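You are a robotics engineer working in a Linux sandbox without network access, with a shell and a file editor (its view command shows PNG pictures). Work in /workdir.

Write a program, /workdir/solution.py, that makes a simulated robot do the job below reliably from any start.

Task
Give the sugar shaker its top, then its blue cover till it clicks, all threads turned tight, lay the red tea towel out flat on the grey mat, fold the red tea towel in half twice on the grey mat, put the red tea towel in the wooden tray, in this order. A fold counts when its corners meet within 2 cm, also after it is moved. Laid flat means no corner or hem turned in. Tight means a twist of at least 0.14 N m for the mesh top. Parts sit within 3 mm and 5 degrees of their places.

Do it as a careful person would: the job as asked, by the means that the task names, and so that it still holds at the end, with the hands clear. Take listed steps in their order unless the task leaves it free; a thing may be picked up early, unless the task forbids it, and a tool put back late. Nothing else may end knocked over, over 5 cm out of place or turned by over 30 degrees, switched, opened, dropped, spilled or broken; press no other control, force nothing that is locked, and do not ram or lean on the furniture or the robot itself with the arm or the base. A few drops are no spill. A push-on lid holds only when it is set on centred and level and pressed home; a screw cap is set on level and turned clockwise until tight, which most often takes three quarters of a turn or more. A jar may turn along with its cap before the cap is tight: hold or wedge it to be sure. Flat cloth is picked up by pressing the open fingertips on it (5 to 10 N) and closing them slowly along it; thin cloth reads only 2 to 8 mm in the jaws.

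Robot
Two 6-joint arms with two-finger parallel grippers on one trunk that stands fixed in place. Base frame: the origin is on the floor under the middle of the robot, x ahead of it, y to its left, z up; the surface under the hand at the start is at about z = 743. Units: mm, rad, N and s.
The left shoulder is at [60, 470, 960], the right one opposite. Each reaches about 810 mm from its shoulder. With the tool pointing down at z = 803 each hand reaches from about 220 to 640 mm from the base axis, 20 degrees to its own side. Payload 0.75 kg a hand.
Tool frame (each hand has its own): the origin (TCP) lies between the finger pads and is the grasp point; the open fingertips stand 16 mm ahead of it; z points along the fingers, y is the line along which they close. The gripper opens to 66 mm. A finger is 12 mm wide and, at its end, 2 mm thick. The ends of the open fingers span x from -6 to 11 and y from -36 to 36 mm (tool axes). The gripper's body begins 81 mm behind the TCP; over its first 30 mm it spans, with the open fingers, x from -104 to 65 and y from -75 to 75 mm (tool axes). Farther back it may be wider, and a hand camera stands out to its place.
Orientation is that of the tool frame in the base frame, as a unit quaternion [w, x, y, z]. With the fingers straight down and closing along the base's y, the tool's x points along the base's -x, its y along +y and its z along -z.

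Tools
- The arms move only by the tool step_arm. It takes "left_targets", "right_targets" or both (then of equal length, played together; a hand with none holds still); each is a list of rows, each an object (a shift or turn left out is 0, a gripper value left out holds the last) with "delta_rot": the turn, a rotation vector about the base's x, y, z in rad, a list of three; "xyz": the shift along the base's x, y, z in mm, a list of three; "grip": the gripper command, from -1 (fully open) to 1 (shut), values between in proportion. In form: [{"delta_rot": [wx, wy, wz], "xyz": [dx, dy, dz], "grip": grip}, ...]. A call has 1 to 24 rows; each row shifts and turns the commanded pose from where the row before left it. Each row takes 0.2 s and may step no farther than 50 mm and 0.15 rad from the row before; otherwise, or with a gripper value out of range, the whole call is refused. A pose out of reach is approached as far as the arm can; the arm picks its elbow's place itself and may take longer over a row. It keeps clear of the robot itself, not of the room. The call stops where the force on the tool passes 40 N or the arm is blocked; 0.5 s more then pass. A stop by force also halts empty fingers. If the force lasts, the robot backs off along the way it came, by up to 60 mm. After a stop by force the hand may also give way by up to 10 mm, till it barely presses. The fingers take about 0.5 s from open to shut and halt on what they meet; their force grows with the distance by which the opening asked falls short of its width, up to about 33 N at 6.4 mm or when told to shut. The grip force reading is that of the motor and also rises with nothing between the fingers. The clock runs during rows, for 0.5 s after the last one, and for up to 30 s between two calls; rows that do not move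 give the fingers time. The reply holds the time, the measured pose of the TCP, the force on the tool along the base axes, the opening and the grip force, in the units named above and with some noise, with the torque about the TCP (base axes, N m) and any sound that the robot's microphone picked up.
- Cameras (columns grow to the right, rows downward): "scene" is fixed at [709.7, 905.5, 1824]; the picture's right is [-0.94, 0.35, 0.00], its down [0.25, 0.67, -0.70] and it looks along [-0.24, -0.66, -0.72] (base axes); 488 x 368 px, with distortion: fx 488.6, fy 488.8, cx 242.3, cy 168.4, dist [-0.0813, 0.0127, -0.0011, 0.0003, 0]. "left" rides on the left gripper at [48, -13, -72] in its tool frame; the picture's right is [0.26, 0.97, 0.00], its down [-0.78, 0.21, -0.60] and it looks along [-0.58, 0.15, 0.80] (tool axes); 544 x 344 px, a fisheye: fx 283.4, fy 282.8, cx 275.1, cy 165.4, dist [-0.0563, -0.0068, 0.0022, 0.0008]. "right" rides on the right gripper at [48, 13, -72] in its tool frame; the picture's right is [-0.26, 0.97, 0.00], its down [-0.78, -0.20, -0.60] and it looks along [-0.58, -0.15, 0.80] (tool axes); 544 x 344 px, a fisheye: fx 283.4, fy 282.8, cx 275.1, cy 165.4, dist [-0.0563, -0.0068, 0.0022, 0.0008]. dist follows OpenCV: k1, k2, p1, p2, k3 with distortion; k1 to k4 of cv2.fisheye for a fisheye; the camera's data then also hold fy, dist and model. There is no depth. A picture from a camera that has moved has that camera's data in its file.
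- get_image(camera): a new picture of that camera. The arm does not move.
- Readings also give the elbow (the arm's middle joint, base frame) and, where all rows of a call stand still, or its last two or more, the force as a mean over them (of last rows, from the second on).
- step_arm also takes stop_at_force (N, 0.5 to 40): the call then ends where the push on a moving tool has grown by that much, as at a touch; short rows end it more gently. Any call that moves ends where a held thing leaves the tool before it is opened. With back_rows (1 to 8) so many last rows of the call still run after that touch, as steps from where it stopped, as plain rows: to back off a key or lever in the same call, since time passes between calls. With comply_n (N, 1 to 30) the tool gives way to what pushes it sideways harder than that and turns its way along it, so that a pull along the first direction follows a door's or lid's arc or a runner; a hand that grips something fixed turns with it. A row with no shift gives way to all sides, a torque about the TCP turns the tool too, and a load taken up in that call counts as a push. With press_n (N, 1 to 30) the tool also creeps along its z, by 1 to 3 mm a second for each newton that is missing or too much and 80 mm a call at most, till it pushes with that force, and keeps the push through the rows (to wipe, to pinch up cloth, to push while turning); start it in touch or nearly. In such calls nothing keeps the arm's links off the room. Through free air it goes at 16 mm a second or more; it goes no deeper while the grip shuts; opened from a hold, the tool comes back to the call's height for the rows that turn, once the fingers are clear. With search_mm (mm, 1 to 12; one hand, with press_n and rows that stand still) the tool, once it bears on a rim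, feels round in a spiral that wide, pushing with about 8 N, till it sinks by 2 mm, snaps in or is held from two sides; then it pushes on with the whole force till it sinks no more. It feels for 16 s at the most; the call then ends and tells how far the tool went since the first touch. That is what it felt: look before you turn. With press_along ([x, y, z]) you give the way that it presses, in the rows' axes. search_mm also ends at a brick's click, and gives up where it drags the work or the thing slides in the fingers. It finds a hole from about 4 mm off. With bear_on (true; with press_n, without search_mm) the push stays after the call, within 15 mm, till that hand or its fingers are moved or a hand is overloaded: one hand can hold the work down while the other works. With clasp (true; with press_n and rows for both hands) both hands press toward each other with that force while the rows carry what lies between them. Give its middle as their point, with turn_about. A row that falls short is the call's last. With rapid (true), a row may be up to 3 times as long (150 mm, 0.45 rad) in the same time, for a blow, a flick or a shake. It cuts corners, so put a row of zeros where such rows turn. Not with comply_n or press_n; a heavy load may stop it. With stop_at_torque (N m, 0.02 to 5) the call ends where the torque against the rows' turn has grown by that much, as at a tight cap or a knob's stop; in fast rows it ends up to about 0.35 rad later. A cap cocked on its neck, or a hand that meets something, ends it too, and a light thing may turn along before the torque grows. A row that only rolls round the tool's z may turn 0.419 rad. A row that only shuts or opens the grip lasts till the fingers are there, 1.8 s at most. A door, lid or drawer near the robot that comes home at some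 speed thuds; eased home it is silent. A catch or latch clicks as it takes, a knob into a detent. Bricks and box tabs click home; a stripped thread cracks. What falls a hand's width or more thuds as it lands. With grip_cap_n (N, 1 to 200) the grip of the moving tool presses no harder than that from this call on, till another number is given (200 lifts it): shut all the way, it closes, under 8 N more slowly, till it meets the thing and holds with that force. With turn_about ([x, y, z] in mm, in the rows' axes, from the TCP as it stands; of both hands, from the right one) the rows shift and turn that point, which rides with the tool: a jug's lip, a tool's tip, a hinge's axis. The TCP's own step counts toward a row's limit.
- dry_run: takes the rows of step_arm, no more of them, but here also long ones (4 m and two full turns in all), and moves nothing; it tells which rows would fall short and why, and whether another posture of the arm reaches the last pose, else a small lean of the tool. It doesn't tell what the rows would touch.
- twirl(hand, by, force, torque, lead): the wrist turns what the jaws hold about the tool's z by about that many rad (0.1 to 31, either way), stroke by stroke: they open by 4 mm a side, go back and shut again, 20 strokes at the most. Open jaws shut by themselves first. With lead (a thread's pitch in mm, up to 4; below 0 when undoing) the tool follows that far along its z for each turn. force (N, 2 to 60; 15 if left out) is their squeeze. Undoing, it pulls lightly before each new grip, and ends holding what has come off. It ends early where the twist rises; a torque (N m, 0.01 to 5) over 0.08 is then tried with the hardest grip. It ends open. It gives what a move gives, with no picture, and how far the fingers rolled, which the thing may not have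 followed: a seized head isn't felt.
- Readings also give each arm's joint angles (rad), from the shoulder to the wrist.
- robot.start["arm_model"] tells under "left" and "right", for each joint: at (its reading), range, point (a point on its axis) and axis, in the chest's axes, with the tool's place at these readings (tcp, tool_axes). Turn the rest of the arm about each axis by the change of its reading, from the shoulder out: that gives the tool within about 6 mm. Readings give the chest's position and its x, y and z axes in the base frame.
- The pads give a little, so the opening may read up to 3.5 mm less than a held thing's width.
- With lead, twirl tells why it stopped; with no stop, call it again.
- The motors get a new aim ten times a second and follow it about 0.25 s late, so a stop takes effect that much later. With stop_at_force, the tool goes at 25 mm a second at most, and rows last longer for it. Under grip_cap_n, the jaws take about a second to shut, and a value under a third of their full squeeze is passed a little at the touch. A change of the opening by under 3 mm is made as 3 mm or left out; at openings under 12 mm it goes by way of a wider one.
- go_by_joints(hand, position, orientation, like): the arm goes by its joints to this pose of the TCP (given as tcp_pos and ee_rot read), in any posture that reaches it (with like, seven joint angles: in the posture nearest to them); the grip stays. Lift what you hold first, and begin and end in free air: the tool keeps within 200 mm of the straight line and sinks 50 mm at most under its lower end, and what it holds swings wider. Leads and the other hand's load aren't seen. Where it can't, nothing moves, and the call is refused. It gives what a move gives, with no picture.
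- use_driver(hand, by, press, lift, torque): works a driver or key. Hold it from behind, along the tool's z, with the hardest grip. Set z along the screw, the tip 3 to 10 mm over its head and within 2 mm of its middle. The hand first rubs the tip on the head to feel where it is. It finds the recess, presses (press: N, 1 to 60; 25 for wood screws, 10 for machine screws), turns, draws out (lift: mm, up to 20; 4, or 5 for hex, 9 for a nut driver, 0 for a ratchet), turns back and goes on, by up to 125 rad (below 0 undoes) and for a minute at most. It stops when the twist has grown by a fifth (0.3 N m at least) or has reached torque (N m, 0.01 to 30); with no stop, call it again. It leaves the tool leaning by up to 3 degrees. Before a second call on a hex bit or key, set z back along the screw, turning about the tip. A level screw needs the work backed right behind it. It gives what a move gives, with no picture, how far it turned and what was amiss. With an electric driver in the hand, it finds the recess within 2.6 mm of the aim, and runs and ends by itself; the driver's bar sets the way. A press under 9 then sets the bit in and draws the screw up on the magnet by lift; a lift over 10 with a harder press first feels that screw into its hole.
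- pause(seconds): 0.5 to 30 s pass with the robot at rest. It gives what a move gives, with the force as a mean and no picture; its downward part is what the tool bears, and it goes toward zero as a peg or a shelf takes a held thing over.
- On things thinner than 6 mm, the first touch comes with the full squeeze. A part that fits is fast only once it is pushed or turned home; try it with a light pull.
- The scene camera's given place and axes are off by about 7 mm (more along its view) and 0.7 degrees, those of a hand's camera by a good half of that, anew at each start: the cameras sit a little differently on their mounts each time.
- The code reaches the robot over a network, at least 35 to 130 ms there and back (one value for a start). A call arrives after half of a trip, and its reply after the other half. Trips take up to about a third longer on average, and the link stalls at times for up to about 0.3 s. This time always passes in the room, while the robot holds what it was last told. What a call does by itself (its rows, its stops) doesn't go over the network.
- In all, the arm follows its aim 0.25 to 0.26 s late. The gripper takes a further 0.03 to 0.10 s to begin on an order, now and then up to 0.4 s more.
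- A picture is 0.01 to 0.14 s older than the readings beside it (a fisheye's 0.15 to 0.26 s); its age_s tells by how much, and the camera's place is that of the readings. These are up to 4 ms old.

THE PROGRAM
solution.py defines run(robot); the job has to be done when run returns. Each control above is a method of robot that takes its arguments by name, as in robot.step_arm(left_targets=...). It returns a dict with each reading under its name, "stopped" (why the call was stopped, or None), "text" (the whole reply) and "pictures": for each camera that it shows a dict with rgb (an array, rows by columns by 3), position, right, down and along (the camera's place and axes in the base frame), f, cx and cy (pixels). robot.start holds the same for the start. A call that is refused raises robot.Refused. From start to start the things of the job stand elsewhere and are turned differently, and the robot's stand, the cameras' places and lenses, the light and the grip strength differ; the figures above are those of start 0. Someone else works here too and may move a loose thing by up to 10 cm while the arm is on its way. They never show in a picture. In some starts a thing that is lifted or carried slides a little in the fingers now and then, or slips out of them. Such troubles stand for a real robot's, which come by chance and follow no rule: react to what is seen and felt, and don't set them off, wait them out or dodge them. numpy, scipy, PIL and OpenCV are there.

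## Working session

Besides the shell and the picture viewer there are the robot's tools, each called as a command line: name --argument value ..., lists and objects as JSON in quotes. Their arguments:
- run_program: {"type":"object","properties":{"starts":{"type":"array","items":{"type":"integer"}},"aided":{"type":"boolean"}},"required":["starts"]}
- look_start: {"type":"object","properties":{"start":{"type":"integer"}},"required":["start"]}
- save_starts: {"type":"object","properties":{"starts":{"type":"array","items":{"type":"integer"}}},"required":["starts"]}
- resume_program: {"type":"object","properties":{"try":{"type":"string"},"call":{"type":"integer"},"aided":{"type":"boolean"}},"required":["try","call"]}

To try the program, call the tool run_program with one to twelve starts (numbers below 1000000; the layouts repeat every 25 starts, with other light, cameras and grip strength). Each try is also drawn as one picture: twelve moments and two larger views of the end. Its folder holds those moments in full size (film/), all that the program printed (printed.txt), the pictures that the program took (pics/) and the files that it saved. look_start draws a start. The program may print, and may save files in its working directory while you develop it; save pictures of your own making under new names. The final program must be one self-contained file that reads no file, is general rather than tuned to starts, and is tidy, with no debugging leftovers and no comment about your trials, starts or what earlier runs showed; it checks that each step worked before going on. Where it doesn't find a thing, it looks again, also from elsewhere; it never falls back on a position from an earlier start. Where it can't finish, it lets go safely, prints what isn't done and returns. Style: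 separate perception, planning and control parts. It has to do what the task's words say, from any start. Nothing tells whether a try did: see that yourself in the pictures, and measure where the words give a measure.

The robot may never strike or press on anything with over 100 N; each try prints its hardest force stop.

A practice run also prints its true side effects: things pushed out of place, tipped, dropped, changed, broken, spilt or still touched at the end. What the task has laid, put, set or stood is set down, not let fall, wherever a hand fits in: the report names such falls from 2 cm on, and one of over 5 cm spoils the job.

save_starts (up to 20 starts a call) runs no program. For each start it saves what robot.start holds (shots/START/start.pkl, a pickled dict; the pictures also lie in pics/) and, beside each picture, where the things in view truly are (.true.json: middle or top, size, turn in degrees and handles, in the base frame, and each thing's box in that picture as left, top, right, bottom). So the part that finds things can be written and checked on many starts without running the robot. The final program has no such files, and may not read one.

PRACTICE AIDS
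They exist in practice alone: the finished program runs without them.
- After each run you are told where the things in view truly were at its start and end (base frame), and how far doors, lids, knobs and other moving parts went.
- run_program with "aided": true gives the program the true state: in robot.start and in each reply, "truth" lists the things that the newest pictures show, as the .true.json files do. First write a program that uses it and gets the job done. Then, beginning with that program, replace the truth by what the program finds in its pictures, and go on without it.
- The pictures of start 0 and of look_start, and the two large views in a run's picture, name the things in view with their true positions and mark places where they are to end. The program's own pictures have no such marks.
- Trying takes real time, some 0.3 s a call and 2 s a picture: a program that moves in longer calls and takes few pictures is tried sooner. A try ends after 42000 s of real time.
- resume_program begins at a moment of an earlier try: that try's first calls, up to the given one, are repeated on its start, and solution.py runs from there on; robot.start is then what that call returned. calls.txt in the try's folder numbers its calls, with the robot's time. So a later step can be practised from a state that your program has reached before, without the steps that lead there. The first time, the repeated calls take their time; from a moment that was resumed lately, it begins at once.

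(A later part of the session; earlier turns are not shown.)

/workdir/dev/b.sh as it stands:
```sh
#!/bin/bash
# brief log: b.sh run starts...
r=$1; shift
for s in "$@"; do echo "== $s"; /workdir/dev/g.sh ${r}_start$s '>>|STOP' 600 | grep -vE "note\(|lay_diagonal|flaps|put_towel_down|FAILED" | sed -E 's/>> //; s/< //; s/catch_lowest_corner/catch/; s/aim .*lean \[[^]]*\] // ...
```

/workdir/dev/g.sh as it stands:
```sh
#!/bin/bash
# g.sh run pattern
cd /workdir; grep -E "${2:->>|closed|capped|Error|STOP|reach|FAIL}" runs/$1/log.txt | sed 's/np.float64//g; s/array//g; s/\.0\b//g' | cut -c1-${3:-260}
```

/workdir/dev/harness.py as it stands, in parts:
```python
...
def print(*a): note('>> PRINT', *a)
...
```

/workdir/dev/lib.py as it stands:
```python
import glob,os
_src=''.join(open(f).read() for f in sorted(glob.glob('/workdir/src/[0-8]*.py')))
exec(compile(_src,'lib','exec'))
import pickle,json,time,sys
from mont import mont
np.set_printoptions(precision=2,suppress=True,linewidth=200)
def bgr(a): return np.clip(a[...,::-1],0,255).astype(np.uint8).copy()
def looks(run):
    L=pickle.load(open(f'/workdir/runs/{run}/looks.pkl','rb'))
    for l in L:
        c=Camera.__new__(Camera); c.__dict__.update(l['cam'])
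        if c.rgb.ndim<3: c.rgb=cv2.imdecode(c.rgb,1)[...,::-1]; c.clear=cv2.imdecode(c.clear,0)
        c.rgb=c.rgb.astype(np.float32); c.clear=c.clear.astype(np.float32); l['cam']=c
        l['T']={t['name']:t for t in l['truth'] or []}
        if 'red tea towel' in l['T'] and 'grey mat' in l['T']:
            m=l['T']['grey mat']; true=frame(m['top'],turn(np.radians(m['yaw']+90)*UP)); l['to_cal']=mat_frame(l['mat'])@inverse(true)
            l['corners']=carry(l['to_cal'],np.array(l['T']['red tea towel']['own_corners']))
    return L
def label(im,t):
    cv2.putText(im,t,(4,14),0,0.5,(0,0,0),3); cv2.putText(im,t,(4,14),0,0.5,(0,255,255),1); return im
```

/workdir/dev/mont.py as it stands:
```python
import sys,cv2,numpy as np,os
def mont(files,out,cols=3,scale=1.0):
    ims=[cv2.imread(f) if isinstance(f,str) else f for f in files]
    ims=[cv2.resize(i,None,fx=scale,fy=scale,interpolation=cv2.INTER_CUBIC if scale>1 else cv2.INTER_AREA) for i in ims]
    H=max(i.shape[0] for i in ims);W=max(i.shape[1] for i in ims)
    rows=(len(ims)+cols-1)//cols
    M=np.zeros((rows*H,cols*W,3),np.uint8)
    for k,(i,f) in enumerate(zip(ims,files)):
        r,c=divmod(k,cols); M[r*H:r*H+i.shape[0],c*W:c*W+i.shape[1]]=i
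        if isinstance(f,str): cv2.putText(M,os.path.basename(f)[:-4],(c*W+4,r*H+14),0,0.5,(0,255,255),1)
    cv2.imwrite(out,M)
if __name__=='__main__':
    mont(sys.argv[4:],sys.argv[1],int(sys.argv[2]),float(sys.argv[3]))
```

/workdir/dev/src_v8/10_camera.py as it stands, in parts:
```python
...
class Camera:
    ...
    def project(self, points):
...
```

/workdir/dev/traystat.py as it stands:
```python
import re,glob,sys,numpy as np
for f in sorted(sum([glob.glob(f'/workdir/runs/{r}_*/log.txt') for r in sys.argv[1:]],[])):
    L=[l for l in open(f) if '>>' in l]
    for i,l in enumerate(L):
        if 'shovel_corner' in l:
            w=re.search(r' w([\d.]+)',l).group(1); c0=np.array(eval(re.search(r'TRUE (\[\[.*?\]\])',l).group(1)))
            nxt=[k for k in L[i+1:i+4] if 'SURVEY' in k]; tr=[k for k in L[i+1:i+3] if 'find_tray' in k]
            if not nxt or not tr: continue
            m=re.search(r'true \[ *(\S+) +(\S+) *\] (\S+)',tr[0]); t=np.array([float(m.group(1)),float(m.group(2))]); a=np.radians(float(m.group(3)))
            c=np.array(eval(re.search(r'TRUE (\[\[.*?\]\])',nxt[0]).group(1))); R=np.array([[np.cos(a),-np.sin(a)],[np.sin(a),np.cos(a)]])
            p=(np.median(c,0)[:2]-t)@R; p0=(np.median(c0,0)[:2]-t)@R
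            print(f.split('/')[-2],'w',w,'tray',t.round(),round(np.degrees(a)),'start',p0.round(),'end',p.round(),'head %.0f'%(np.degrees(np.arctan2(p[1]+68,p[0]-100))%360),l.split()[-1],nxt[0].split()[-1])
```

```bash
cd /workdir && python3 dev/facestat.py 063; python3 dev/traystat.py 063; W=125 dev/b.sh 063 139 140 141 142 143 144 145 146 147 148 149 150
```

```text
A 063_start139  1st: -103 ->  -77 c1[101 -65] c3[81 23]        2nd first look c1   3/ 25 c3 282/ 19  catch c1  90/ 59 c3 346/ 27
A 063_start140  1st:  141 -> -175 c1[ 38 -87] c3[ 88 -83]      2nd first look c1 308/ 43 c3  86/ 89  catch c1  47/ 61 c3 192/ 69
A 063_start141  1st:  123 -> -170 c1[-92 -23] c3[ 6 -7]        2nd first look c1 304/ 70 c3 328/ 93  catch c1 275/ 59 c3 322/ 92
A 063_start145  1st:  154 ->  174 c1[-7 -9] c3[124 -22]        2nd first look c1  41/ 25 c3  56/ 21  catch c1  91/ 46 c3 319/ 59
A 063_start147  1st:  110 ->  108 c1[ -5 -35] c3[ 16 -97]      2nd first look c1 352/ 27 c3  35/ 71  catch c1  13/ 26 c3  75/ 26
A 063_start149  1st:  152 ->  165 c1[-108  -90] c3[ -36 -109]  2nd first look c1  25/ 43 c3 219/117  catch c1  97/ 52 c3 315/ 65
B 063_start142  1st: -179 -> -159 c1[ -8 -16] c3[87 19]        2nd first look c1 265/ 79 c3 233/ 68  catch c1 328/ 48 c3 116/ 97
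B 063_start143  1st: -165 -> -166 c1[-35 -70] c3[ 90 -40]      2nd first look c1   7/ 36 c3  59/ 85  catch c1 323/ 69 c3  59/103
B 063_start144  1st:  153 ->  142 c1[-38   1] c3[ 39 -59]      2nd first look c1 269/ 38 c3  49/ 30  catch c1 311/ 44 c3  90/ 67
B 063_start146  1st: -159 -> -105 c1[109 -37] c3[120   4]      2nd first look c1 274/ 68 c3 348/ 43  catch c1 153/ 94 c3  88/ 76
B 063_start148  1st:  157 -> -133 c1[-21  38] c3[28 90]        2nd first look c1 336/ 19 c3 348/102  catch c1  81/ 46 c3 164/ 92
B 063_start150  1st:  142 ->  171 c1[-77  -2] c3[ 67 -24]      2nd first look c1 246/ 34 c3  98/ 33  catch c1 241/ 55 c3 107/ 40
063_start139 w 3.0 tray [ 397. -462.] -6 start [-21. 571.] end [-62.  84.] head 137 70.1 72.6
063_start140 w 3.2 tray [ 423. -442.] -3 start [-15. 556.] end [-66.  87.] head 137 12.6 10.1
063_start141 w 3.3 tray [ 417. -447.] 5 start [ 78. 545.] end [-87.  74.] head 143 22.5 12.0
063_start142 w 2.7 tray [ 410. -429.] 0 start [ 28. 539.] end [-110.   45.] head 152 16.1 13.6
063_start143 w 4.0 tray [ 409. -447.] -3 start [ 13. 555.] end [-90.  63.] head 145 10.7 14.5
063_start144 w 2.5 tray [ 421. -374.] 1 start [ 21. 481.] end [-119.   44.] head 153 19.4 20.2
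063_start145 w 4.2 tray [ 423. -447.] -1 start [  9. 556.] end [-77.  92.] head 138 20.2 23.0
063_start146 w 4.0 tray [ 410. -448.] -9 start [-46. 552.] end [-74.  86.] head 138 12.9 24.9
063_start147 w 3.6 tray [ 414. -454.] 4 start [ 70. 552.] end [-97.  62.] head 147 11.3 10.6
063_start148 w 2.8 tray [ 412. -369.] 3 start [ 52. 470.] end [-62.  86.] head 136 11.7 10.3
063_start149 w 4.3 tray [ 418. -360.] 5 start [ 64. 465.] end [-50.  80.] head 135 13.5 9.0
063_start150 w 3.8 tray [ 400. -454.] 4 start [ 79. 557.] end [-97.  39.] head 151 47.1 25.6
== 139
39 pinch True l:w3.8 c0@68
58 catch span 303 l:w3 c2@61 r:w1.9 c0@34
79 catch span 475 l:w1.9 c2@19 r:w1.5 c0@28
97 pinch True l:w1.9 c2@19 r:w2.3 c1@19
104 lay_by_hem 1
112 SURVEY miss 16 dent 18 [1,4,4,3] [[250,275],[403,412]] [276,407,253,413] top 767 open 0.95 spread 490.1
119 stretch_diagonal 
126 SURVEY miss 3 dent 5 [1,4,6,3] [[274,280],[413,411]] [283,415,278,412] top 752 open 0.98 spread 501.5
126 smooth_towel FLAT
136 pinch True l:w3 c3@123 r:w2.7 c0@123
140 fold_lengthwise STRIP [7,416,4,416] top 763 open 0.5 spread 418.1
150 pin_end [421.  85. 750.][8,414,4,414] top 763 open 0.5 spread 416.1
163 SURVEY  [9,1,25,1] [[140,153],[197,213]] [61,70,4,15] top 765 open 0.27 spread 70.2
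168 find_tray [ 394. -462.] -6 true [ 396.8 -462.3] -6
177 shovel_corner w3 [61,70,4,15] top 765 open 0.25 spread 70.1
187 find_tray [ 394. -462.] -6 true [ 396.8 -462.3] -6
191 SURVEY  [5,15,7,9] [[207,202],[135,127]] [57,73,3,18] top 770 open 0.27 spread 72.6
191 check_tray DONE
== 140
39 pinch True l:w6.4 c0@71
58 catch span 301 l:w5.2 c2@98 r:w1.6 c0@26
79 catch span 472 l:w2 c2@51 r:w1.2 c0@26
97 pinch True l:w2 c2@44 r:w2.4 c1@20
107 lay_by_hem 1
116 SURVEY miss 16 dent 19 [9,6,4,1] [[251,282],[411,410]] [284,410,255,411] top 761 open 0.96 spread 495.3
124 stretch_diagonal 
131 SURVEY miss 5 dent 4 [4,5,6,2] [[279,285],[413,408]] [286,413,280,410] top 751 open 1 spread 506.4
131 smooth_towel FLAT
140 pinch True l:w2.4 c3@121 r:w2.4 c0@122
144 fold_lengthwise STRIP [6,414,5,416] top 767 open 0.5 spread 416
154 pin_end [417.  83. 751.][6,413,6,415] top 764 open 0.51 spread 415
172 SURVEY  [11,1,14,1] [[143,153],[208,211]] [5,12,2,12] top 761 open 0.28 spread 12.4
177 find_tray [ 418. -441.] -2 true [ 420.  -441.5] -3
186 shovel_corner w3.2 [4,12,2,12] top 760 open 0.25 spread 12.6
196 find_tray [ 421. -444.] -2 true [ 423.1 -442.4] -3
200 SURVEY  [8,3,25,7] [[199,215],[123,131]] [5,10,2,9] top 768 open 0.26 spread 10.1
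200 check_tray DONE
== 141
39 pinch True l:w3.7 c0@84
58 catch span 331 l:w3.3 c2@61 r:w1.9 c0@26
81 catch span 480 l:w1.5 c2@23 r:w1.9 c0@27
99 pinch True l:w1.5 c2@24 r:w2.2 c1@13
108 lay_by_hem 1
117 SURVEY miss 5 dent 7 [4,5,4,2] [[275,279],[407,409]] [282,410,278,411] top 751 open 0.99 spread 502.4
117 smooth_towel FLAT
127 pinch True l:w2.2 c3@120 r:w2.2 c0@123
131 fold_lengthwise STRIP [6,413,5,414] top 764 open 0.49 spread 417
141 pin_end [424.  82. 752.][6,412,5,413] top 762 open 0.5 spread 416
158 SURVEY  [19,4,12,1] [[144,153],[198,203]] [13,22,5,13] top 767 open 0.26 spread 22.5
163 find_tray [ 412. -447.] 4 true [ 414.  -445.4] 5
172 shovel_corner w3.3 [13,22,5,12] top 767 open 0.25 spread 22.5
182 find_tray [ 415. -447.] 4 true [ 417.  -447.4] 5
186 SURVEY  [3,3,1,1] [[210,213],[143,142]] [5,12,4,11] top 765 open 0.26 spread 12
186 check_tray DONE
== 142
39 pinch True l:w3.9 c0@79
58 catch span 319 l:w3.6 c2@86 r:w1.3 c0@28
79 catch span 467 l:w1.5 c2@30 r:w1.3 c0@25
108 catch span 475 l:w1.7 c2@31 r:w2.7 c0@15
126 pinch True l:w2.5 c3@22 r:w2.7 c0@12
135 lay_by_hem 1
143 SURVEY miss 14 dent 14 [16,1,1,2] [[275,260],[391,411]] [261,413,267,388] top 768 open 0.97 spread 484.6
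149 stretch_diagonal 
156 SURVEY miss 9 dent 7 [16,3,3,4] [[276,280],[397,408]] [282,410,267,395] top 753 open 0.99 spread 487.1
164 pinch True l:w2.4 c2@18 r:w2 c1@9
171 lay_by_hem -1
178 SURVEY miss 24 dent 29 [7,5,5,3] [[239,277],[404,408]] [277,411,243,409] top 763 open 0.93 spread 494.5
184 stretch_diagonal 
191 SURVEY miss 3 dent 7 [7,5,1,2] [[278,281],[409,411]] [284,412,282,410] top 750 open 0.99 spread 504.3
191 smooth_towel FLAT
200 pinch True l:w2.5 c3@118 r:w2.5 c0@122
204 fold_lengthwise STRIP [7,411,6,411] top 766 open 0.5 spread 415
214 pin_end [415.  80. 750.][7,410,6,410] top 765 open 0.5 spread 414
231 SURVEY  [8,6,18,2] [[148,145],[207,203]] [4,14,6,13] top 757 open 0.28 spread 16.6
236 find_tray [ 409. -429.] 0 true [ 408.6 -428.7] 0
244 shovel_corner w2.7 [3,13,6,13] top 769 open 0.25 spread 16.1
254 find_tray [ 409. -429.] 0 true [ 409.6 -428.7] 0
258 SURVEY  [2,10,7,4] [[206,200],[138,140]] [2,14,4,11] top 775 open 0.26 spread 13.6
258 check_tray DONE
== 143
40 pinch True l:w4.3 c0@74
61 catch span 286 l:w4 c2@54 r:w1.7 c0@33
83 catch span 474 l:w2 c2@24 r:w1.3 c0@39
101 pinch True l:w1.7 c3@14 r:w1 c0@45
108 lay_by_hem 1
116 SURVEY miss 20 dent 22 [5,6,1,2] [[268,279],[378,398]] [279,382,270,381] top 758 open 0.93 spread 470.3
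122 stretch_diagonal 
129 SURVEY miss 22 dent 24 [5,3,1,4] [[274,284],[395,388]] [284,372,278,397] top 761 open 0.93 spread 502.1
137 stretch_diagonal 
144 SURVEY miss 12 dent 20 [5,7,2,5] [[278,284],[408,389]] [285,373,283,409] top 761 open 0.95 spread 485.9
152 stretch_diagonal 
159 SURVEY miss 12 dent 13 [8,4,2,3] [[280,286],[411,396]] [286,379,284,413] top 761 open 0.97 spread 506.3
167 pinch True l:w2.3 c2@16 r:w2.3 c1@16
174 lay_by_hem -1
181 SURVEY miss 28 dent 59 [3,18,1,5] [[261,246],[407,383]] [248,377,266,409] top 776 open 0.91 spread 494.7
187 stretch_diagonal 
194 SURVEY miss 21 dent 20 [2,6,2,2] [[267,276],[389,385]] [279,373,272,392] top 760 open 0.88 spread 484.6
201 stretch_diagonal 
208 SURVEY miss 4 dent 6 [3,2,2,3] [[280,284],[412,405]] [285,407,284,415] top 749 open 0.98 spread 505.1
214 stretch_diagonal 
221 SURVEY miss 4 dent 4 [5,2,3,1] [[281,283],[412,410]] [284,411,285,414] top 756 open 0.99 spread 506.6
221 smooth_towel FLAT
231 pinch True l:w2.6 c3@123 r:w2.6 c1@121
236 fold_lengthwise STRIP [9,416,6,415] top 764 open 0.51 spread 416.1
247 pin_end [421.  85. 751.][9,415,5,415] top 764 open 0.51 spread 416.1
263 SURVEY  [4,2,10,3] [[142,152],[210,202]] [8,12,2,13] top 761 open 0.26 spread 14.5
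268 find_tray [ 409. -447.] -2 true [ 408.7 -446.7] -3
279 shovel_corner w4 [8,8,3,9] top 770 open 0.24 spread 10.7
289 find_tray [ 409. -447.] -2 true [ 408.7 -446.7] -3
293 SURVEY  [1,5,1,5] [[209,203],[144,145]] [8,15,4,5] top 771 open 0.26 spread 14.5
293 check_tray DONE
== 144
39 pinch True l:w7.5 c0@76
59 catch span 293 l:w4.3 c2@95 r:w2 c0@28
80 catch span 476 l:w1.7 c2@28 r:w1.7 c0@20
98 pinch True l:w2.3 c3@18 r:w1.6 c0@21
106 lay_by_hem 1
114 SURVEY miss 6 dent 9 [3,1,3,3] [[270,268],[410,411]] [270,413,276,411] top 759 open 0.97 spread 494.9
114 smooth_towel FLAT
123 pinch True l:w2.5 c2@123 r:w2.2 c1@121
127 fold_lengthwise STRIP [8,403,3,404] top 807 open 0.48 spread 405.1
137 pin_end [419.  78. 751.][8,402,3,402] top 807 open 0.48 spread 403.1
153 SURVEY  [6,3,15,1] [[140,148],[202,213]] [8,18,3,10] top 763 open 0.28 spread 18.5
158 find_tray [ 418. -375.] 2 true [ 421.3 -374. ] 1
166 shovel_corner w2.5 [9,19,4,9] top 768 open 0.25 spread 19.4
176 find_tray [ 418. -375.] 2 true [ 421.3 -374. ] 1
180 SURVEY  [1,8,7,1] [[209,195],[140,141]] [9,20,3,9] top 775 open 0.26 spread 20.2
180 check_tray DONE
== 145
40 pinch True l:w14.3 c0@74
59 catch span 306 l:w4.4 c2@47 r:w1.3 c0@31
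80 catch span 471 l:w1.7 c2@35 r:w1.3 c0@25
100 pinch True l:w1.7 c2@41 r:w2.3 c1@18
108 lay_by_hem 1
117 SURVEY miss 2 dent 4 [5,6,4,2] [[278,280],[410,411]] [281,412,279,412] top 753 open 1 spread 499.2
117 smooth_towel FLAT
126 pinch True l:w2.5 c2@122 r:w2.1 c0@121
131 fold_lengthwise STRIP [7,414,3,415] top 764 open 0.5 spread 417
141 pin_end [425.  86. 751.][7,413,9,413] top 764 open 0.5 spread 416.1
158 SURVEY  [6,4,11,1] [[145,150],[200,206]] [1,19,3,16] top 758 open 0.27 spread 18.7
163 find_tray [ 418. -447.] -2 true [ 420.  -445.8] -1
172 shovel_corner w4.2 [5,18,3,17] top 783 open 0.24 spread 20.2
182 find_tray [ 418. -447.] -2 true [ 423.  -446.9] -1
186 SURVEY  [2,8,30,6] [[182,198],[142,148]] [7,18,3,22] top 779 open 0.26 spread 23
186 check_tray DONE
== 146
39 pinch True l:w5.8 c0@70
58 catch span 309 l:w3.5 c2@32 r:w1.8 c0@22
93 catch span 474 l:w1.5 c2@38 r:w1.8 c0@17
111 pinch True l:w2.2 c3@19 r:w1.8 c0@15
118 lay_by_hem 1
126 SURVEY miss 6 dent 8 [3,3,2,3] [[273,275],[405,412]] [276,415,277,403] top 757 open 0.97 spread 497.7
126 smooth_towel FLAT
132    . STOP (right hand): the held thing left the tool; the commanded pose is now the measured one
136 pinch True l:w2.5 c2@123 r:w2 c1@120
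141 fold_lengthwise STRIP [7,415,2,416] top 765 open 0.49 spread 418
151 pin_end [428.  87. 751.][7,414,4,415] top 765 open 0.49 spread 417
168 SURVEY  [4,5,5,6] [[146,149],[201,204]] [4,13,2,7] top 760 open 0.26 spread 12.7
177 find_tray [ 406. -450.] -10 true [ 409.8 -448.2] -9
185 shovel_corner w4 [4,13,2,8] top 766 open 0.25 spread 12.9
196 find_tray [ 406. -450.] -10 true [ 409.8 -448.2] -9
200 SURVEY  [2,18,19,2] [[213,213],[128,120]] [5,25,2,19] top 773 open 0.27 spread 24.9
200 check_tray DONE
== 147
36    . STOP (left hand): the held thing left the tool; the commanded pose is now the measured one
40 pinch True l:w7.6 c0@74
59 catch span 303 l:w4.3 c2@86 r:w1.7 c0@20
80 catch span 489 l:w0.3 c2@36 r:w1.7 c0@17
100 pinch False l:w0.3 c2@45
110 pinch True l:w0.3 c2@45 r:w2.6 c1@19
117 lay_by_hem 1
126 SURVEY miss 4 dent 5 [7,6,2,1] [[275,275],[406,415]] [275,409,276,417] top 755 open 1 spread 497
126 smooth_towel FLAT
135 pinch True l:w2.6 c2@121 r:w2.3 c1@118
139 fold_lengthwise STRIP [8,412,6,417] top 765 open 0.49 spread 418.1
149 pin_end [420.  84. 750.][8,411,7,415] top 765 open 0.49 spread 417.1
165 SURVEY  [5,1,8,1] [[136,154],[208,209]] [9,12,6,10] top 759 open 0.27 spread 12.1
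170 find_tray [ 412. -453.] 4 true [ 411.3 -452.6] 4
180 shovel_corner w3.6 [4,11,6,9] top 760 open 0.25 spread 11.3
190 find_tray [ 412. -453.] 4 true [ 414.3 -453.6] 4
194 SURVEY  [3,2,1,4] [[208,201],[142,144]] [3,7,6,11] top 760 open 0.26 spread 10.6
194 check_tray DONE
== 148
39 pinch True l:w3.4 c0@74
59 catch span 306 l:w3.1 c2@86 r:w1.6 c1@30
80 catch span 481 l:w1.9 c2@29 r:w1.6 c0@36
109 catch span 480 l:w1.9 c2@23 r:w1.6 c0@32
127 pinch True l:w2.2 c3@18 r:w1.6 c0@27
137 lay_by_hem 1
145 SURVEY miss 10 dent 14 [4,18,5,1] [[273,277],[390,413]] [275,413,277,393] top 761 open 0.97 spread 488.8
153 stretch_diagonal 
160 SURVEY miss 5 dent 6 [2,5,8,2] [[277,281],[412,407]] [280,408,281,413] top 750 open 0.97 spread 503.7
160 smooth_towel FLAT
169 pinch True l:w2.2 c2@123 r:w2.2 c1@121
174 fold_lengthwise STRIP [10,401,4,406] top 806 open 0.48 spread 407.2
184 pin_end [418.  77. 750.][10,401,5,406] top 806 open 0.48 spread 406.3
197 SURVEY  [7,4,12,5] [[137,155],[213,209]] [12,10,3,11] top 765 open 0.27 spread 12.1
202 find_tray [ 412. -372.] 2 true [ 412.2 -369.1] 3
210 shovel_corner w2.8 [12,10,3,11] top 766 open 0.25 spread 11.7
220 find_tray [ 412. -372.] 2 true [ 412.2 -369.1] 3
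224 SURVEY  [5,26,10,8] [[211,186],[141,142]] [5,8,2,9] top 772 open 0.26 spread 10.3
224 check_tray DONE
== 149
39 pinch True l:w2.6 c2@75
59 catch span 319 l:w2.6 c2@37 r:w1.7 c0@38
80 catch span 458 l:w2.2 c2@21 r:w1.7 c0@32
99 pinch True l:w2.2 c2@20 r:w2.6 c1@22
107 lay_by_hem 1
116 SURVEY miss 25 dent 33 [3,20,3,3] [[265,253],[398,376]] [259,407,265,347] top 764 open 0.88 spread 475.7
122 stretch_diagonal 
129 SURVEY miss 24 dent 41 [4,10,4,6] [[272,258],[383,374]] [264,389,275,347] top 764 open 0.86 spread 457.2
135 stretch_diagonal 
142 SURVEY miss 4 dent 5 [1,4,4,1] [[281,278],[411,414]] [279,413,284,416] top 750 open 0.98 spread 504.3
142 smooth_towel FLAT
151 pinch True l:w2.4 c2@122 r:w2.9 c0@121
155 fold_lengthwise STRIP [7,407,3,404] top 806 open 0.48 spread 407.1
165 pin_end [421.  77. 750.][7,402,3,400] top 806 open 0.48 spread 402.2
180 SURVEY  [10,4,11,1] [[143,155],[210,205]] [3,11,2,13] top 762 open 0.26 spread 13.5
185 find_tray [ 418. -360.] 6 true [ 417.9 -360.3] 5
193 shovel_corner w4.3 [3,10,2,13] top 764 open 0.26 spread 13.5
203 find_tray [ 418. -360.] 6 true [ 417.9 -360.3] 5
207 SURVEY  [7,1,2,3] [[202,218],[100,144]] [5,5,2,9] top 782 open 0.24 spread 9
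207 !! the folded towel does not lie square
225 pinch True r:w1.7 c0@89
244 catch span 345 l:w1.9 c2@20 r:w1.7 c0@106
267 catch span 482 l:w1.9 c2@20 r:w1.9 c0@22
288 pinch True l:w1.9 c2@16 r:w2.4 c1@14
295 lay_by_hem 1
304 SURVEY miss 7 dent 10 [5,6,3,2] [[273,273],[400,412]] [273,402,277,415] top 754 open 0.97 spread 492.9
304 smooth_towel FLAT
313 pinch True l:w2.4 c3@122 r:w2.4 c1@118
319 fold_lengthwise STRIP [66,400,3,378] top 806 open 0.46 spread 400.4
== 150
39 pinch True l:w3.1 c0@87
58 catch span 335 l:w2.8 c2@81 r:w1.8 c0@21
80 catch span 494 l:w1.8 c2@38 r:w1.8 c0@19
100 pinch True l:w2.4 c3@18 r:w1.8 c0@22
107 lay_by_hem 1
115 SURVEY miss 5 dent 7 [5,4,5,4] [[271,277],[407,412]] [275,414,272,410] top 758 open 0.98 spread 495.6
115 smooth_towel FLAT
124 pinch True l:w2.4 c2@120 r:w2.4 c1@121
128 fold_lengthwise STRIP [3,414,4,415] top 766 open 0.5 spread 417
138 pin_end [422.  79. 751.][4,411,4,414] top 765 open 0.5 spread 415.1
155 SURVEY  [15,6,18,3] [[134,156],[216,210]] [46,35,4,14] top 781 open 0.26 spread 46
160 find_tray [ 400. -453.] 4 true [ 400.3 -453.6] 4
169 shovel_corner w3.8 [47,38,4,13] top 780 open 0.24 spread 47.1
179 find_tray [ 400. -453.] 4 true [ 400.3 -453.6] 4
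183 SURVEY  [1,5,6,16] [[206,192],[142,159]] [14,26,4,23] top 775 open 0.26 spread 25.6
183 check_tray DONE
```

```bash
cd /workdir && cat > dev/offstat.py <<'E'
import re,glob,sys,numpy as np
np.set_printoptions(precision=0,suppress=True,linewidth=200)
rows=[]
for f in sorted(sum([glob.glob(f'/workdir/runs/{r}_*/log.txt') for r in sys.argv[1:]],[])):
    st=None
    for l in open(f):
        if '>>' not in l: continue
        m=re.search(r'TRUE (\[\[.*?\]\])',l)
        if not m: continue
        c=np.array(eval(m.group(1)),float)
        if 'pin_end' in l:
            left=np.argsort(-c[:,1])[:2]; right=np.argsort(-c[:,1])[2:]
            left=left[np.argsort(c[left,2])]; right=right[np.argsort(-c[right,2])]
            order=np.r_[left,right]; st=[c[order]]
        elif st is not None and 'SURVEY' in l and 'miss' not in l:
            st.append(c[order])
            if len(st)==3:
                p,a,b=st
                r=np.r_[(a[0]-p[0])[:2],(a[1:]-a[0])[:,:2].ravel(),(b[1:]-b[0])[:,:2].ravel()]
                rows.append(r); print(f"{f.split('/')[-2]:14s}",order,' '.join(f'{x:4.0f}'+(' |' if i in(1,7) else ',' if i%2 else '') for i,x in enumerate(r)), a[:,2]-743, b[:,2]-745); st=None
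print(np.median(rows,0))
E
python3 dev/offstat.py 058 059 060 061 062 063
```

```text
060_start100   [2 3 0 1]  -14   13 |  -14  -10,   13   -4,   15   -6 |    8  -11,    1    7,    7   13, [1. 2. 8. 9.] [17. 11. 17. 13.]
060_start101   [3 2 1 0]   -8    7 |    2    2,    9   13,    9   13 |   -1    1,   -5    8,   -4    7, [1. 2. 5. 7.] [1. 3. 6. 7.]
060_start106   [0 1 2 3]   -4    5 |    2   -1,    1    9,    2    7 |    0    1,   -8   -6,   -3   -7, [1. 3. 1. 8.] [ 1.  5.  3. 10.]
060_start107   [3 2 1 0]  -11   11 |    3    0,   13    0,   14   -2 |    1    1,   -2    3,   11    3, [1. 3. 4. 8.] [1. 2. 5. 8.]
060_start108   [3 2 1 0]  -11   13 |    3   -2,   15  -16,   14   -9 |    0    0,    0    5,    3    6, [1. 2. 1. 1.] [1. 3. 3. 7.]
060_start111   [2 3 0 1]   -4    8 |    3    1,    4    2,    7    6 |   -1    1,    0   -1,   -4   -1, [1. 3. 4. 6.] [1. 3. 4. 7.]
060_start113   [2 3 0 1]  -19   20 |    2    1,   12   -1,   16   -9 |    0    0,    9    1,   17    5, [1. 3. 2. 8.] [ 8. 12.  8. 10.]
060_start123   [3 2 1 0]   -9   11 |    1    5,   10    2,    8    5 |    0   -2,    0    5,    2    5, [1. 3. 4. 5.] [1. 3. 4. 6.]
062_start12    [2 3 1 0]   -3    3 |    4    3,    6   17,    6   20 |    1   -1,    4  -23,    1  -24, [1. 2. 7. 6.] [14. 15. 21. 22.]
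062_start126   [3 2 0 1]   -8    8 |   16   19,   23   19,   23   23 |    3    0,    4    2,   -1    2, [ 1.  2. 12.  6.] [ 1.  3. 11.  7.]
062_start135   [2 3 0 1]   -8   13 |    0    1,    7   -2,   13   -7 |    1   -2,    7   -2,   15    1, [1. 3. 6. 9.] [ 1.  4.  8. 12.]
062_start137   [3 2 0 1]   -4    5 |   34   -3,   36    7,   -7  -67 |    2   34,   -1   30,   68   -9, [1. 1. 1. 4.] [1. 1. 3. 4.]
062_start138   [2 3 0 1]  -17   17 |   -1    2,   10   -1,   13   -3 |   -1   -2,    2    7,    2    8, [2. 3. 6. 6.] [2. 3. 6. 7.]
062_start16    [3 2 1 0]  -11   11 |    2   -1,    8   -2,   11   -3 |    5   -1,    6    1,   13    4, [1. 2. 5. 6.] [2. 4. 6. 7.]
062_start21    [2 3 0 1]  -10   15 |    0    2,    1    6,    3    3 |   -1   -1,   -2   -1,    0    0, [1. 3. 5. 6.] [1. 2. 5. 6.]
063_start139   [3 2 1 0]  -13   13 |    2    3,   -4  -67,   12   -8 |   -3    0,   63  -31,   17    3, [1. 3. 5. 4.] [1. 2. 5. 4.]
063_start140   [3 2 1 0]  -14   14 |    1   -2,   11    5,   12    1 |    0   -1,   -1    9,    3    8, [1. 2. 2. 4.] [1. 3. 4. 6.]
063_start141   [3 2 1 0]   -7    8 |    3    4,   11  -17,   12   -4 |   -3    1,    9    1,    7    1, [1. 3. 4. 5.] [1. 3. 4. 9.]
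063_start142   [3 2 0 1]  -11   17 |    3   -5,   11   -3,   14   -4 |    0    4,    8    1,   10    2, [ 2.  1.  8. 10.] [ 2.  1.  9. 10.]
063_start143   [2 3 0 1]   -2    4 |   -1    2,    6   13,    6    7 |    1   -3,    0   -7,    7   -9, [1. 2. 3. 8.] [ 1.  4.  6. 10.]
063_start144   [2 3 1 0]  -16   19 |    2    0,   15   -9,   11   -3 |    2    0,   18    7,   10    4, [1. 3. 7. 4.] [1. 3. 7. 4.]
063_start145   [3 2 1 0]  -17   20 |   -1    3,   14   -9,   14   -9 |   -1   -2,   16    5,   22    3, [1. 2. 3. 4.] [1. 3. 4. 6.]
063_start146   [2 3 0 1]   -6    8 |    2   -1,    4   -7,    5  -10 |    1    0,   18   -9,   21  -12, [1. 2. 5. 7.] [1. 3. 5. 7.]
063_start147   [3 2 1 0]   -5    7 |   -3    4,    5   -5,    8    3 |    0   -5,    5   -1,    8    0, [1. 4. 5. 6.] [1. 5. 7. 8.]
063_start148   [2 3 1 0]   -7   10 |    3   -1,    9   -1,    4   10 |    0    1,   -4    5,   -9    3, [1. 2. 4. 5.] [1. 3. 6. 5.]
063_start149   [3 2 1 0]   -9   11 |    1    2,    5   12,    6   11 |   -1   -1,   -5    1,   -4    1, [1. 2. 3. 6.] [1. 2. 4. 9.]
063_start150   [2 3 1 0]  -11   12 |    4   -1,    1  -35,    1   11 |    3    2,   16  -16,    4  -20, [ 3.  4.  8. 10.] [ 3.  4. 15.  9.]
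[-9. 11.  2.  1.  9. -1. 11. -2.  0.  0.  2.  1.  7.  2.]
```

```bash
cd /workdir && cat src/20_cloth_vision.py; cat dev/sh2.py dev/tops.py
```

```text
# ======================================================================================
# Perception: the towel
# ======================================================================================

def redness(camera):
    """How far each pixel's hue lies toward the towel's red; about 0 for the table, the mat and the wood."""
    red, green, blue = np.log(cv2.GaussianBlur(camera.rgb, (0, 0), 0.7) + 10.0).transpose(2, 0, 1)
    hue = red + blue - 2 * green
    plain = (np.abs(hue) < 0.09) & (green > np.log(80.0))
    hue = hue - (np.median(hue[plain]) if plain.any() else 0.0)
    return np.where((red > green + 0.05) & (red > np.log(45.0)), hue, 0.0).astype(np.float32)


Corner = collections.namedtuple("Corner", "tip inward bluntness")


class ClothMap:
    """The towel's footprint; nearer cameras count far more."""

    STEP = 1.5

    def __init__(self, cameras, z=MAT_Z + 2):
        self.cameras, self.grid = cameras, Grid(TABLE_AREA, self.STEP)
        points = np.dstack([self.grid.xy, np.full(self.grid.xy.shape[:2], z)])
        votes = np.zeros(points.shape[:2])
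        for camera in cameras:
            pixels, nearness = camera.project(points), (200 / length(points - camera.position)) ** 6
            valid, hue = camera.sees(pixels), sample(redness(camera), pixels)
            red = cv2.morphologyEx((hue > 0.1).astype(np.uint8), cv2.MORPH_OPEN, disc(1)) & valid
            cloth = cv2.morphologyEx(red, cv2.MORPH_CLOSE, disc(7))
            votes += cv2.erode(valid.astype(np.uint8), disc(3)) * nearness * (2.0 * cloth - 1)
        contours = cv2.findContours((votes > 0).astype(np.uint8), cv2.RETR_EXTERNAL, cv2.CHAIN_APPROX_NONE)[0]
        if not contours:
            raise Failure("the red towel is not in sight")
        contour = max(contours, key=cv2.contourArea)
        self.mask = cv2.drawContours(np.zeros(votes.shape, np.uint8), [contour], 0, 1, -1)
        beside_bare = cv2.dilate((votes < 0).astype(np.uint8), disc(2))[contour[:, 0, 1], contour[:, 0, 0]] > 0
        self.outline = self.grid.place(contour[beside_bare, 0])
        self.share = self.mask.sum() * self.STEP ** 2 / TOWEL_SIZE.prod()
        self.depths = cv2.distanceTransform(self.mask, cv2.DIST_L2, 5) * self.STEP

    @property
    def centre(self):
        return self.grid.xy[self.mask > 0].mean(0)

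    def depth(self, points):
        """How far inside the footprint these points lie."""
        return sample(self.depths, self.grid.cell(points))

    def dent(self, place, size):
        """How far the outline reaches into a rectangle at the most."""
        inside = np.abs((self.outline - place[:2, 3]) @ place[:2, :2])
        return np.min(size / 2 - inside, axis=1).max()

    def corner(self, near, inward, within=70.0):
        """The outline's tip near a point, the direction that halves it, and its gap to where its hems would meet."""
        close = self.outline[length(self.outline - near[:2]) < within]
        if len(close) < 20:
            raise Failure("a corner of the towel is not where it was expected")
        inward, bluntness = unit(inward[:2]), within
        for _ in range(3):
            reach = close @ inward
            tip = close[reach < reach.min() + 2].mean(0)
            offsets = self.outline - tip
            ring, side = np.abs(length(offsets) - 50) < 25, offsets @ [-inward[1], inward[0]]
            hems = [offsets[ring & (sign * side > 0)].astype(np.float32) for sign in (1, -1)]
            if min(map(len, hems)) < 10:
                break
            lines = np.array([cv2.fitLine(hem, cv2.DIST_HUBER, 0, 0.01, 0.01).reshape(2, 2) for hem in hems])
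            along = lines[:, 0] * np.sign(np.sum(lines[:, 0] * lines[:, 1], 1))[:, None]
            normals = along[:, ::-1] * [1, -1]
            meeting = np.linalg.lstsq(normals, np.sum(normals * lines[:, 1], 1), rcond=None)[0]
            inward, bluntness = unit(along.sum(0) + 0.01 * inward), length(offsets - meeting).min()
        return Corner(tip, inward, bluntness)

    def corners(self):
        """The four corners, by end (1 is far from the robot, -1 near) and by the hand on whose side they lie."""
        box = cv2.boxPoints(cv2.minAreaRect(self.grid.xy[self.mask > 0].astype(np.float32)))
        corners = {}
        for end, hand in itertools.product((1, -1), HANDS):
            index = np.argmax((box - box.mean(0)) @ [end / np.ptp(box[:, 0]), SIDE[hand] / np.ptp(box[:, 1])])
            sides = unit(box[[index - 1, index - 3]] - box[index])
            nearest = self.outline[np.argmin(length(self.outline - box[index]))]
            corners[end, hand] = self.corner(nearest, sides.sum(0), 70.0)
        return corners


def fit_rectangle(corners, size):
    """The frame of the rectangle of this size that fits four corners best, and how far one lies off its place at the most."""
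    tips = np.array([at_height(corner.tip, MAT_Z) for corner in corners.values()])
    ideal = np.array([[end * size[0] / 2, SIDE[hand] * size[1] / 2, 0.0] for end, hand in corners])
    place = frame(tips.mean(0), turn(np.arctan2(np.cross(ideal, tips)[:, 2].sum(), np.sum(ideal * tips)) * UP))
    return place, length(carry(place, ideal) - tips).max()


def side_lengths(corners):
    """Of four corners: the lengths of the two sides that lead away from the robot, and of the two others."""
    return (np.array([length(corners[1, hand].tip - corners[-1, hand].tip) for hand in HANDS]),
            np.array([length(corners[end, "left"].tip - corners[end, "right"].tip) for end in (1, -1)]))


def stripes_along(camera, start, end, inward):
    """The share of the pattern's contrast, in a band inside a hem, that stays the same along that hem."""
    shade, best = np.log(camera.rgb[..., 1] + 10), 0.0
    for slant in np.linspace(-12, 12, 7):
        line = np.linspace(start - slant * inward, end + slant * inward, 60)
        band = line[:, None] + np.arange(8.0, 66.0, 2.0)[:, None] * inward
        pixels = camera.project(np.dstack([band, np.full(band.shape[:2], MAT_Z + 5)]))
        values, valid = sample(shade, pixels), camera.sees(pixels)
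        if valid.mean() > 0.5:
            values = (values - values[valid].mean()) * valid
            best = max(best, np.var(values.mean(0)) / (np.var(values) + 1e-9) / valid.mean())
    return best


def lowest_tip(camera, grip):
    """A guess at the lowest point of the towel that hangs from the grip and its width just above, or None."""
    step, across = 1.5, unit(np.cross(grip - camera.position, UP))
    drop, side = np.meshgrid(np.arange(0.0, grip[2] - MAT_Z, step), np.arange(-180.0, 180.0, step), indexing="ij")
    points = grip + side[..., None] * across - drop[..., None] * UP
    pixels = camera.project(points)
    valid = camera.sees(pixels)
    red = cv2.morphologyEx((valid & (sample(redness(camera), pixels) > 0.1)).astype(np.uint8), cv2.MORPH_OPEN,
                           np.ones((3, 1), np.uint8))
    _, labels, stats, _ = cv2.connectedComponentsWithStats(cv2.morphologyEx(red, cv2.MORPH_CLOSE, disc(5)))
    towel = (labels > 0) & (stats[labels, cv2.CC_STAT_AREA] > 400)
    if not towel.any():
        return None
    rows, columns = np.nonzero(towel)
    row, column = rows.max(), int(np.median(columns[rows >= rows.max() - 1]))
    if row + 5 > len(valid) or not valid[row:row + 5, max(column - 4, 0):column + 5].all():
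        return None
    _, parts = cv2.connectedComponents(towel[max(row - 17, 0):row + 1].astype(np.uint8))
    own = parts[-1][towel[row]][0]
    return points[row, column], step * np.sum(parts[0] == own)


def meeting_point(eyes, guesses):
    """The point nearest to the lines of sight from the eyes through the guesses, as low as the lowest line passes."""
    eyes, guesses = np.array(eyes), np.array(guesses)
    rays, distances = unit(guesses - eyes), length(guesses - eyes)
    weights = (np.eye(3) - 0.999 * rays[:, :, None] * rays[:, None]) / distances[:, None, None] ** 2
    point = np.linalg.solve(weights.sum(0), np.einsum("nij,nj->i", weights, guesses))
    return at_height(point, np.min(eyes[:, 2] + rays[:, 2] * length(point - eyes)))


def sheet_heading(headings, widths):
    """The heading of an upright sheet that looks this wide along these headings."""
    candidates = np.radians(np.arange(0.0, 180.0, 3.0))
    shown = np.abs(np.sin(np.array(headings) - candidates[:, None]))
    return candidates[np.argmax(shown @ widths / length(shown))]


# ======================================================================================
# Perception: the tray
# ======================================================================================

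def spot_tray(cameras, step):
    """The frame of the middle of the tray's floor, with x along its length, or None."""
    grid = Grid(TABLE_AREA, step)
    votes = np.zeros(grid.xy.shape[:2])
    for camera in cameras:
        colours, valid = grid.view(camera, TRAY_RIM_Z)
        red, green, blue = np.log((colours + 5) / table_white(camera)).transpose(2, 0, 1)
        wood = (green - blue > 0.15) & (red - green > 0.05) & (red - green < 1.5 * (green - blue)) & (red > -1.5)
        red_cloth = ((red + blue - 2 * green > 0.2) & (red - green > 0.3)).astype(np.uint8)
        covered = cv2.morphologyEx(cv2.morphologyEx(red_cloth, cv2.MORPH_OPEN, disc(1)), cv2.MORPH_CLOSE, disc(13 / step))
        votes += valid * np.where(covered, 0.3, 2.0 * wood - 1)
    votes = np.clip(votes, -1, 1)
    x, y, angle, score = best_rectangle(grid, votes, -votes, TRAY_SIZE, 15.0, np.radians(np.arange(-44, 45, 2)))
    return frame([x, y, TRAY_FLOOR_Z], turn(angle * UP)) if score > 0.4 else None
from lib import *
# sh2.py cols scale run:idx,idx ... 
ims=[]
for a in sys.argv[3:]:
    run,sel=a.split(':'); L=looks(run); idx=[]
    for t in sel.split(','):
        if t.lstrip('-').isdigit(): idx.append(int(t)%len(L))
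        elif '..' in t: idx+=list(range(int(t.split('..')[0]),min(int(t.split('..')[1])+1,len(L))))
        else: idx+=[i for i,l in enumerate(L) if l['tag']==t]
    for i in idx:
        l=L[i]; im=bgr(l['cam'].rgb)
        if 'corners' in l:
            for k,u in enumerate(l['cam'].project(l['corners'])):
                if abs(u).max()<2000: cv2.circle(im,tuple(u.round().astype(int)),2,(0,255,0),-1); cv2.putText(im,str(k),tuple(u.round().astype(int)+3),0,0.4,(0,255,0),1)
        ims.append(label(im,f"{run[-7:]} {i} {l['name']} {l['tag']} {l['opening'].get(l['name'],'')}"))
mont(ims,'/workdir/view/a.png',int(sys.argv[1]),float(sys.argv[2]))
from lib import *
# tops.py cols mm_per_px run:k,k  (k-th survey)
def top(group,step,area=None,z=745):
    m=group[0]['mat']; g=Grid(area or (m[0]-200,m[0]+180,m[1]-260,m[1]+270),step); best=np.zeros(g.xy.shape[:2]); im=np.zeros(g.xy.shape[:2]+(3,))
    for l in group:
        a,v=g.view(l['cam'],z); w=v/length(np.dstack([g.xy,np.full(best.shape,z)])-l['cam'].position)
        im[w>best]=a[w>best]; best=np.maximum(best,w)
    im=bgr(im*1.15)
    if 'corners' in group[-1]:
        for k,u in enumerate(g.cell(group[-1]['corners'])): cv2.circle(im,tuple(u.round().astype(int)),2,(0,255,0),-1); cv2.putText(im,str(k),tuple(u.round().astype(int)+3),0,0.45,(0,255,0),1)
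    return im
def groups(L,tag):
    out=[]; prev=-9
    for i,l in enumerate(L):
        if l['tag']==tag:
            if i==prev+1 and len(out[-1])<4: out[-1].append(l)
            else: out.append([l])
            prev=i
    return out
def runs(pat): return [p.split('/')[-1] for p in sorted(glob.glob('/workdir/runs/'+pat),key=lambda p:int(p.split('start')[-1]))]
if __name__=='__main__':
  ims=[]
  for a in sys.argv[3:]:
    pat,sel,tag=(a.split(':')+['',''])[:3]
    for run in runs(pat):
        G=groups(looks(run),tag or 'survey')
        for k in (map(int,sel.split(',')) if sel else range(len(G))):
            if -len(G)<=k<len(G): ims.append(label(top(G[k],float(sys.argv[2])),f'{run} {tag} {k}'))
  mont(ims,'/workdir/view/a.png',int(sys.argv[1]),1.0)
```

```bash
cd /workdir/dev && grep -E "look [0-9]+ " ../runs/063_start139/log.txt | cut -c1-150 | tail -16; python3 - <<'E'
from lib import *
ims=[]
for s in (139,150,141,145,146,149):
    L=looks(f'063_start{s}')
    k=[i for i,l in enumerate(L) if l['tag']=='pin'][0]
    sv=[i for i,l in enumerate(L) if l['tag']=='survey' and i>k]
    for i in (k,sv[1],sv[3]):
        l=L[i]; im=bgr(l['cam'].rgb)
        for j,u in enumerate(l['cam'].project(l['corners'])):
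            if abs(u).max()<2000: cv2.circle(im,tuple(u.round().astype(int)),2,(0,255,0),-1); cv2.putText(im,str(j),tuple(u.round().astype(int)+3),0,0.4,(0,255,0),1)
        ims.append(label(im,f"{s} {i} {l['tag']}"))
mont(ims,'/workdir/view/a.png',3,1.0)
E
```

```text
[125 200s] look 26 left survey can [638, -397, 781] y-61 t0 | top [623, -489, 750] y-87 t0 | cover [679, 137, 746] y-98 t0 | towel own [[291, -245, 74
[126 200s] look 27 right survey can [638, -397, 781] y-61 t0 | top [623, -489, 750] y-87 t0 | cover [679, 137, 746] y-98 t0 | towel own [[291, -245, 7
[136 224s] look 28 scene truth can [638, -397, 781] y-61 t0 | top [623, -489, 750] y-87 t0 | cover [679, 137, 746] y-98 t0 | towel own [[314, -248, 74
[140 232s] look 29 scene strip can [638, -397, 781] y-61 t0 | top [623, -489, 750] y-87 t0 | cover [679, 137, 746] y-98 t0 | towel own [[443, -314, 74
[144 237s] look 30 left pin_end can [638, -397, 781] y-61 t0 | top [623, -489, 750] y-87 t0 | cover [679, 137, 746] y-98 t0 | towel own [[443, -314, 7
[150 244s] look 31 left pin can [638, -397, 781] y-61 t0 | top [623, -489, 750] y-87 t0 | cover [679, 137, 746] y-98 t0 | towel own [[443, -314, 742],
[161 267s] look 32 right survey can [638, -397, 781] y-61 t0 | top [623, -489, 750] y-87 t0 | cover [679, 137, 746] y-98 t0 | towel own [[448, 105, 74
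[163 269s] look 33 right survey can [638, -397, 781] y-61 t0 | top [623, -489, 750] y-87 t0 | cover [679, 137, 746] y-98 t0 | towel own [[448, 105, 74
[164 269s] look 34 scene find_tray can [638, -397, 781] y-61 t0 | top [623, -489, 750] y-87 t0 | cover [679, 137, 746] y-98 t0 | towel own [[448, 105,
[166 272s] look 35 right find_tray can [638, -397, 781] y-61 t0 | top [623, -489, 750] y-87 t0 | cover [679, 137, 746] y-98 t0 | towel own [[448, 105,
[168 275s] look 36 right find_tray can [638, -397, 781] y-61 t0 | top [623, -489, 750] y-87 t0 | cover [679, 137, 746] y-98 t0 | towel own [[448, 105,
[177 290s] look 37 right shovel can [638, -397, 781] y-61 t0 | top [623, -489, 750] y-87 t0 | cover [679, 137, 746] y-98 t0 | towel own [[449, 108, 74
[185 306s] look 38 right find_tray can [638, -397, 781] y-61 t0 | top [623, -489, 750] y-87 t0 | cover [679, 137, 746] y-98 t0 | towel own [[360, -367
[187 308s] look 39 right find_tray can [638, -397, 781] y-61 t0 | top [623, -489, 750] y-87 t0 | cover [679, 137, 746] y-98 t0 | towel own [[360, -367
[189 311s] look 40 right survey can [638, -397, 781] y-61 t0 | top [623, -489, 750] y-87 t0 | cover [679, 137, 746] y-98 t0 | towel own [[360, -367, 7
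[191 312s] look 41 right survey can [638, -397, 781] y-61 t0 | top [623, -489, 750] y-87 t0 | cover [679, 137, 746] y-98 t0 | towel own [[360, -367, 7
```

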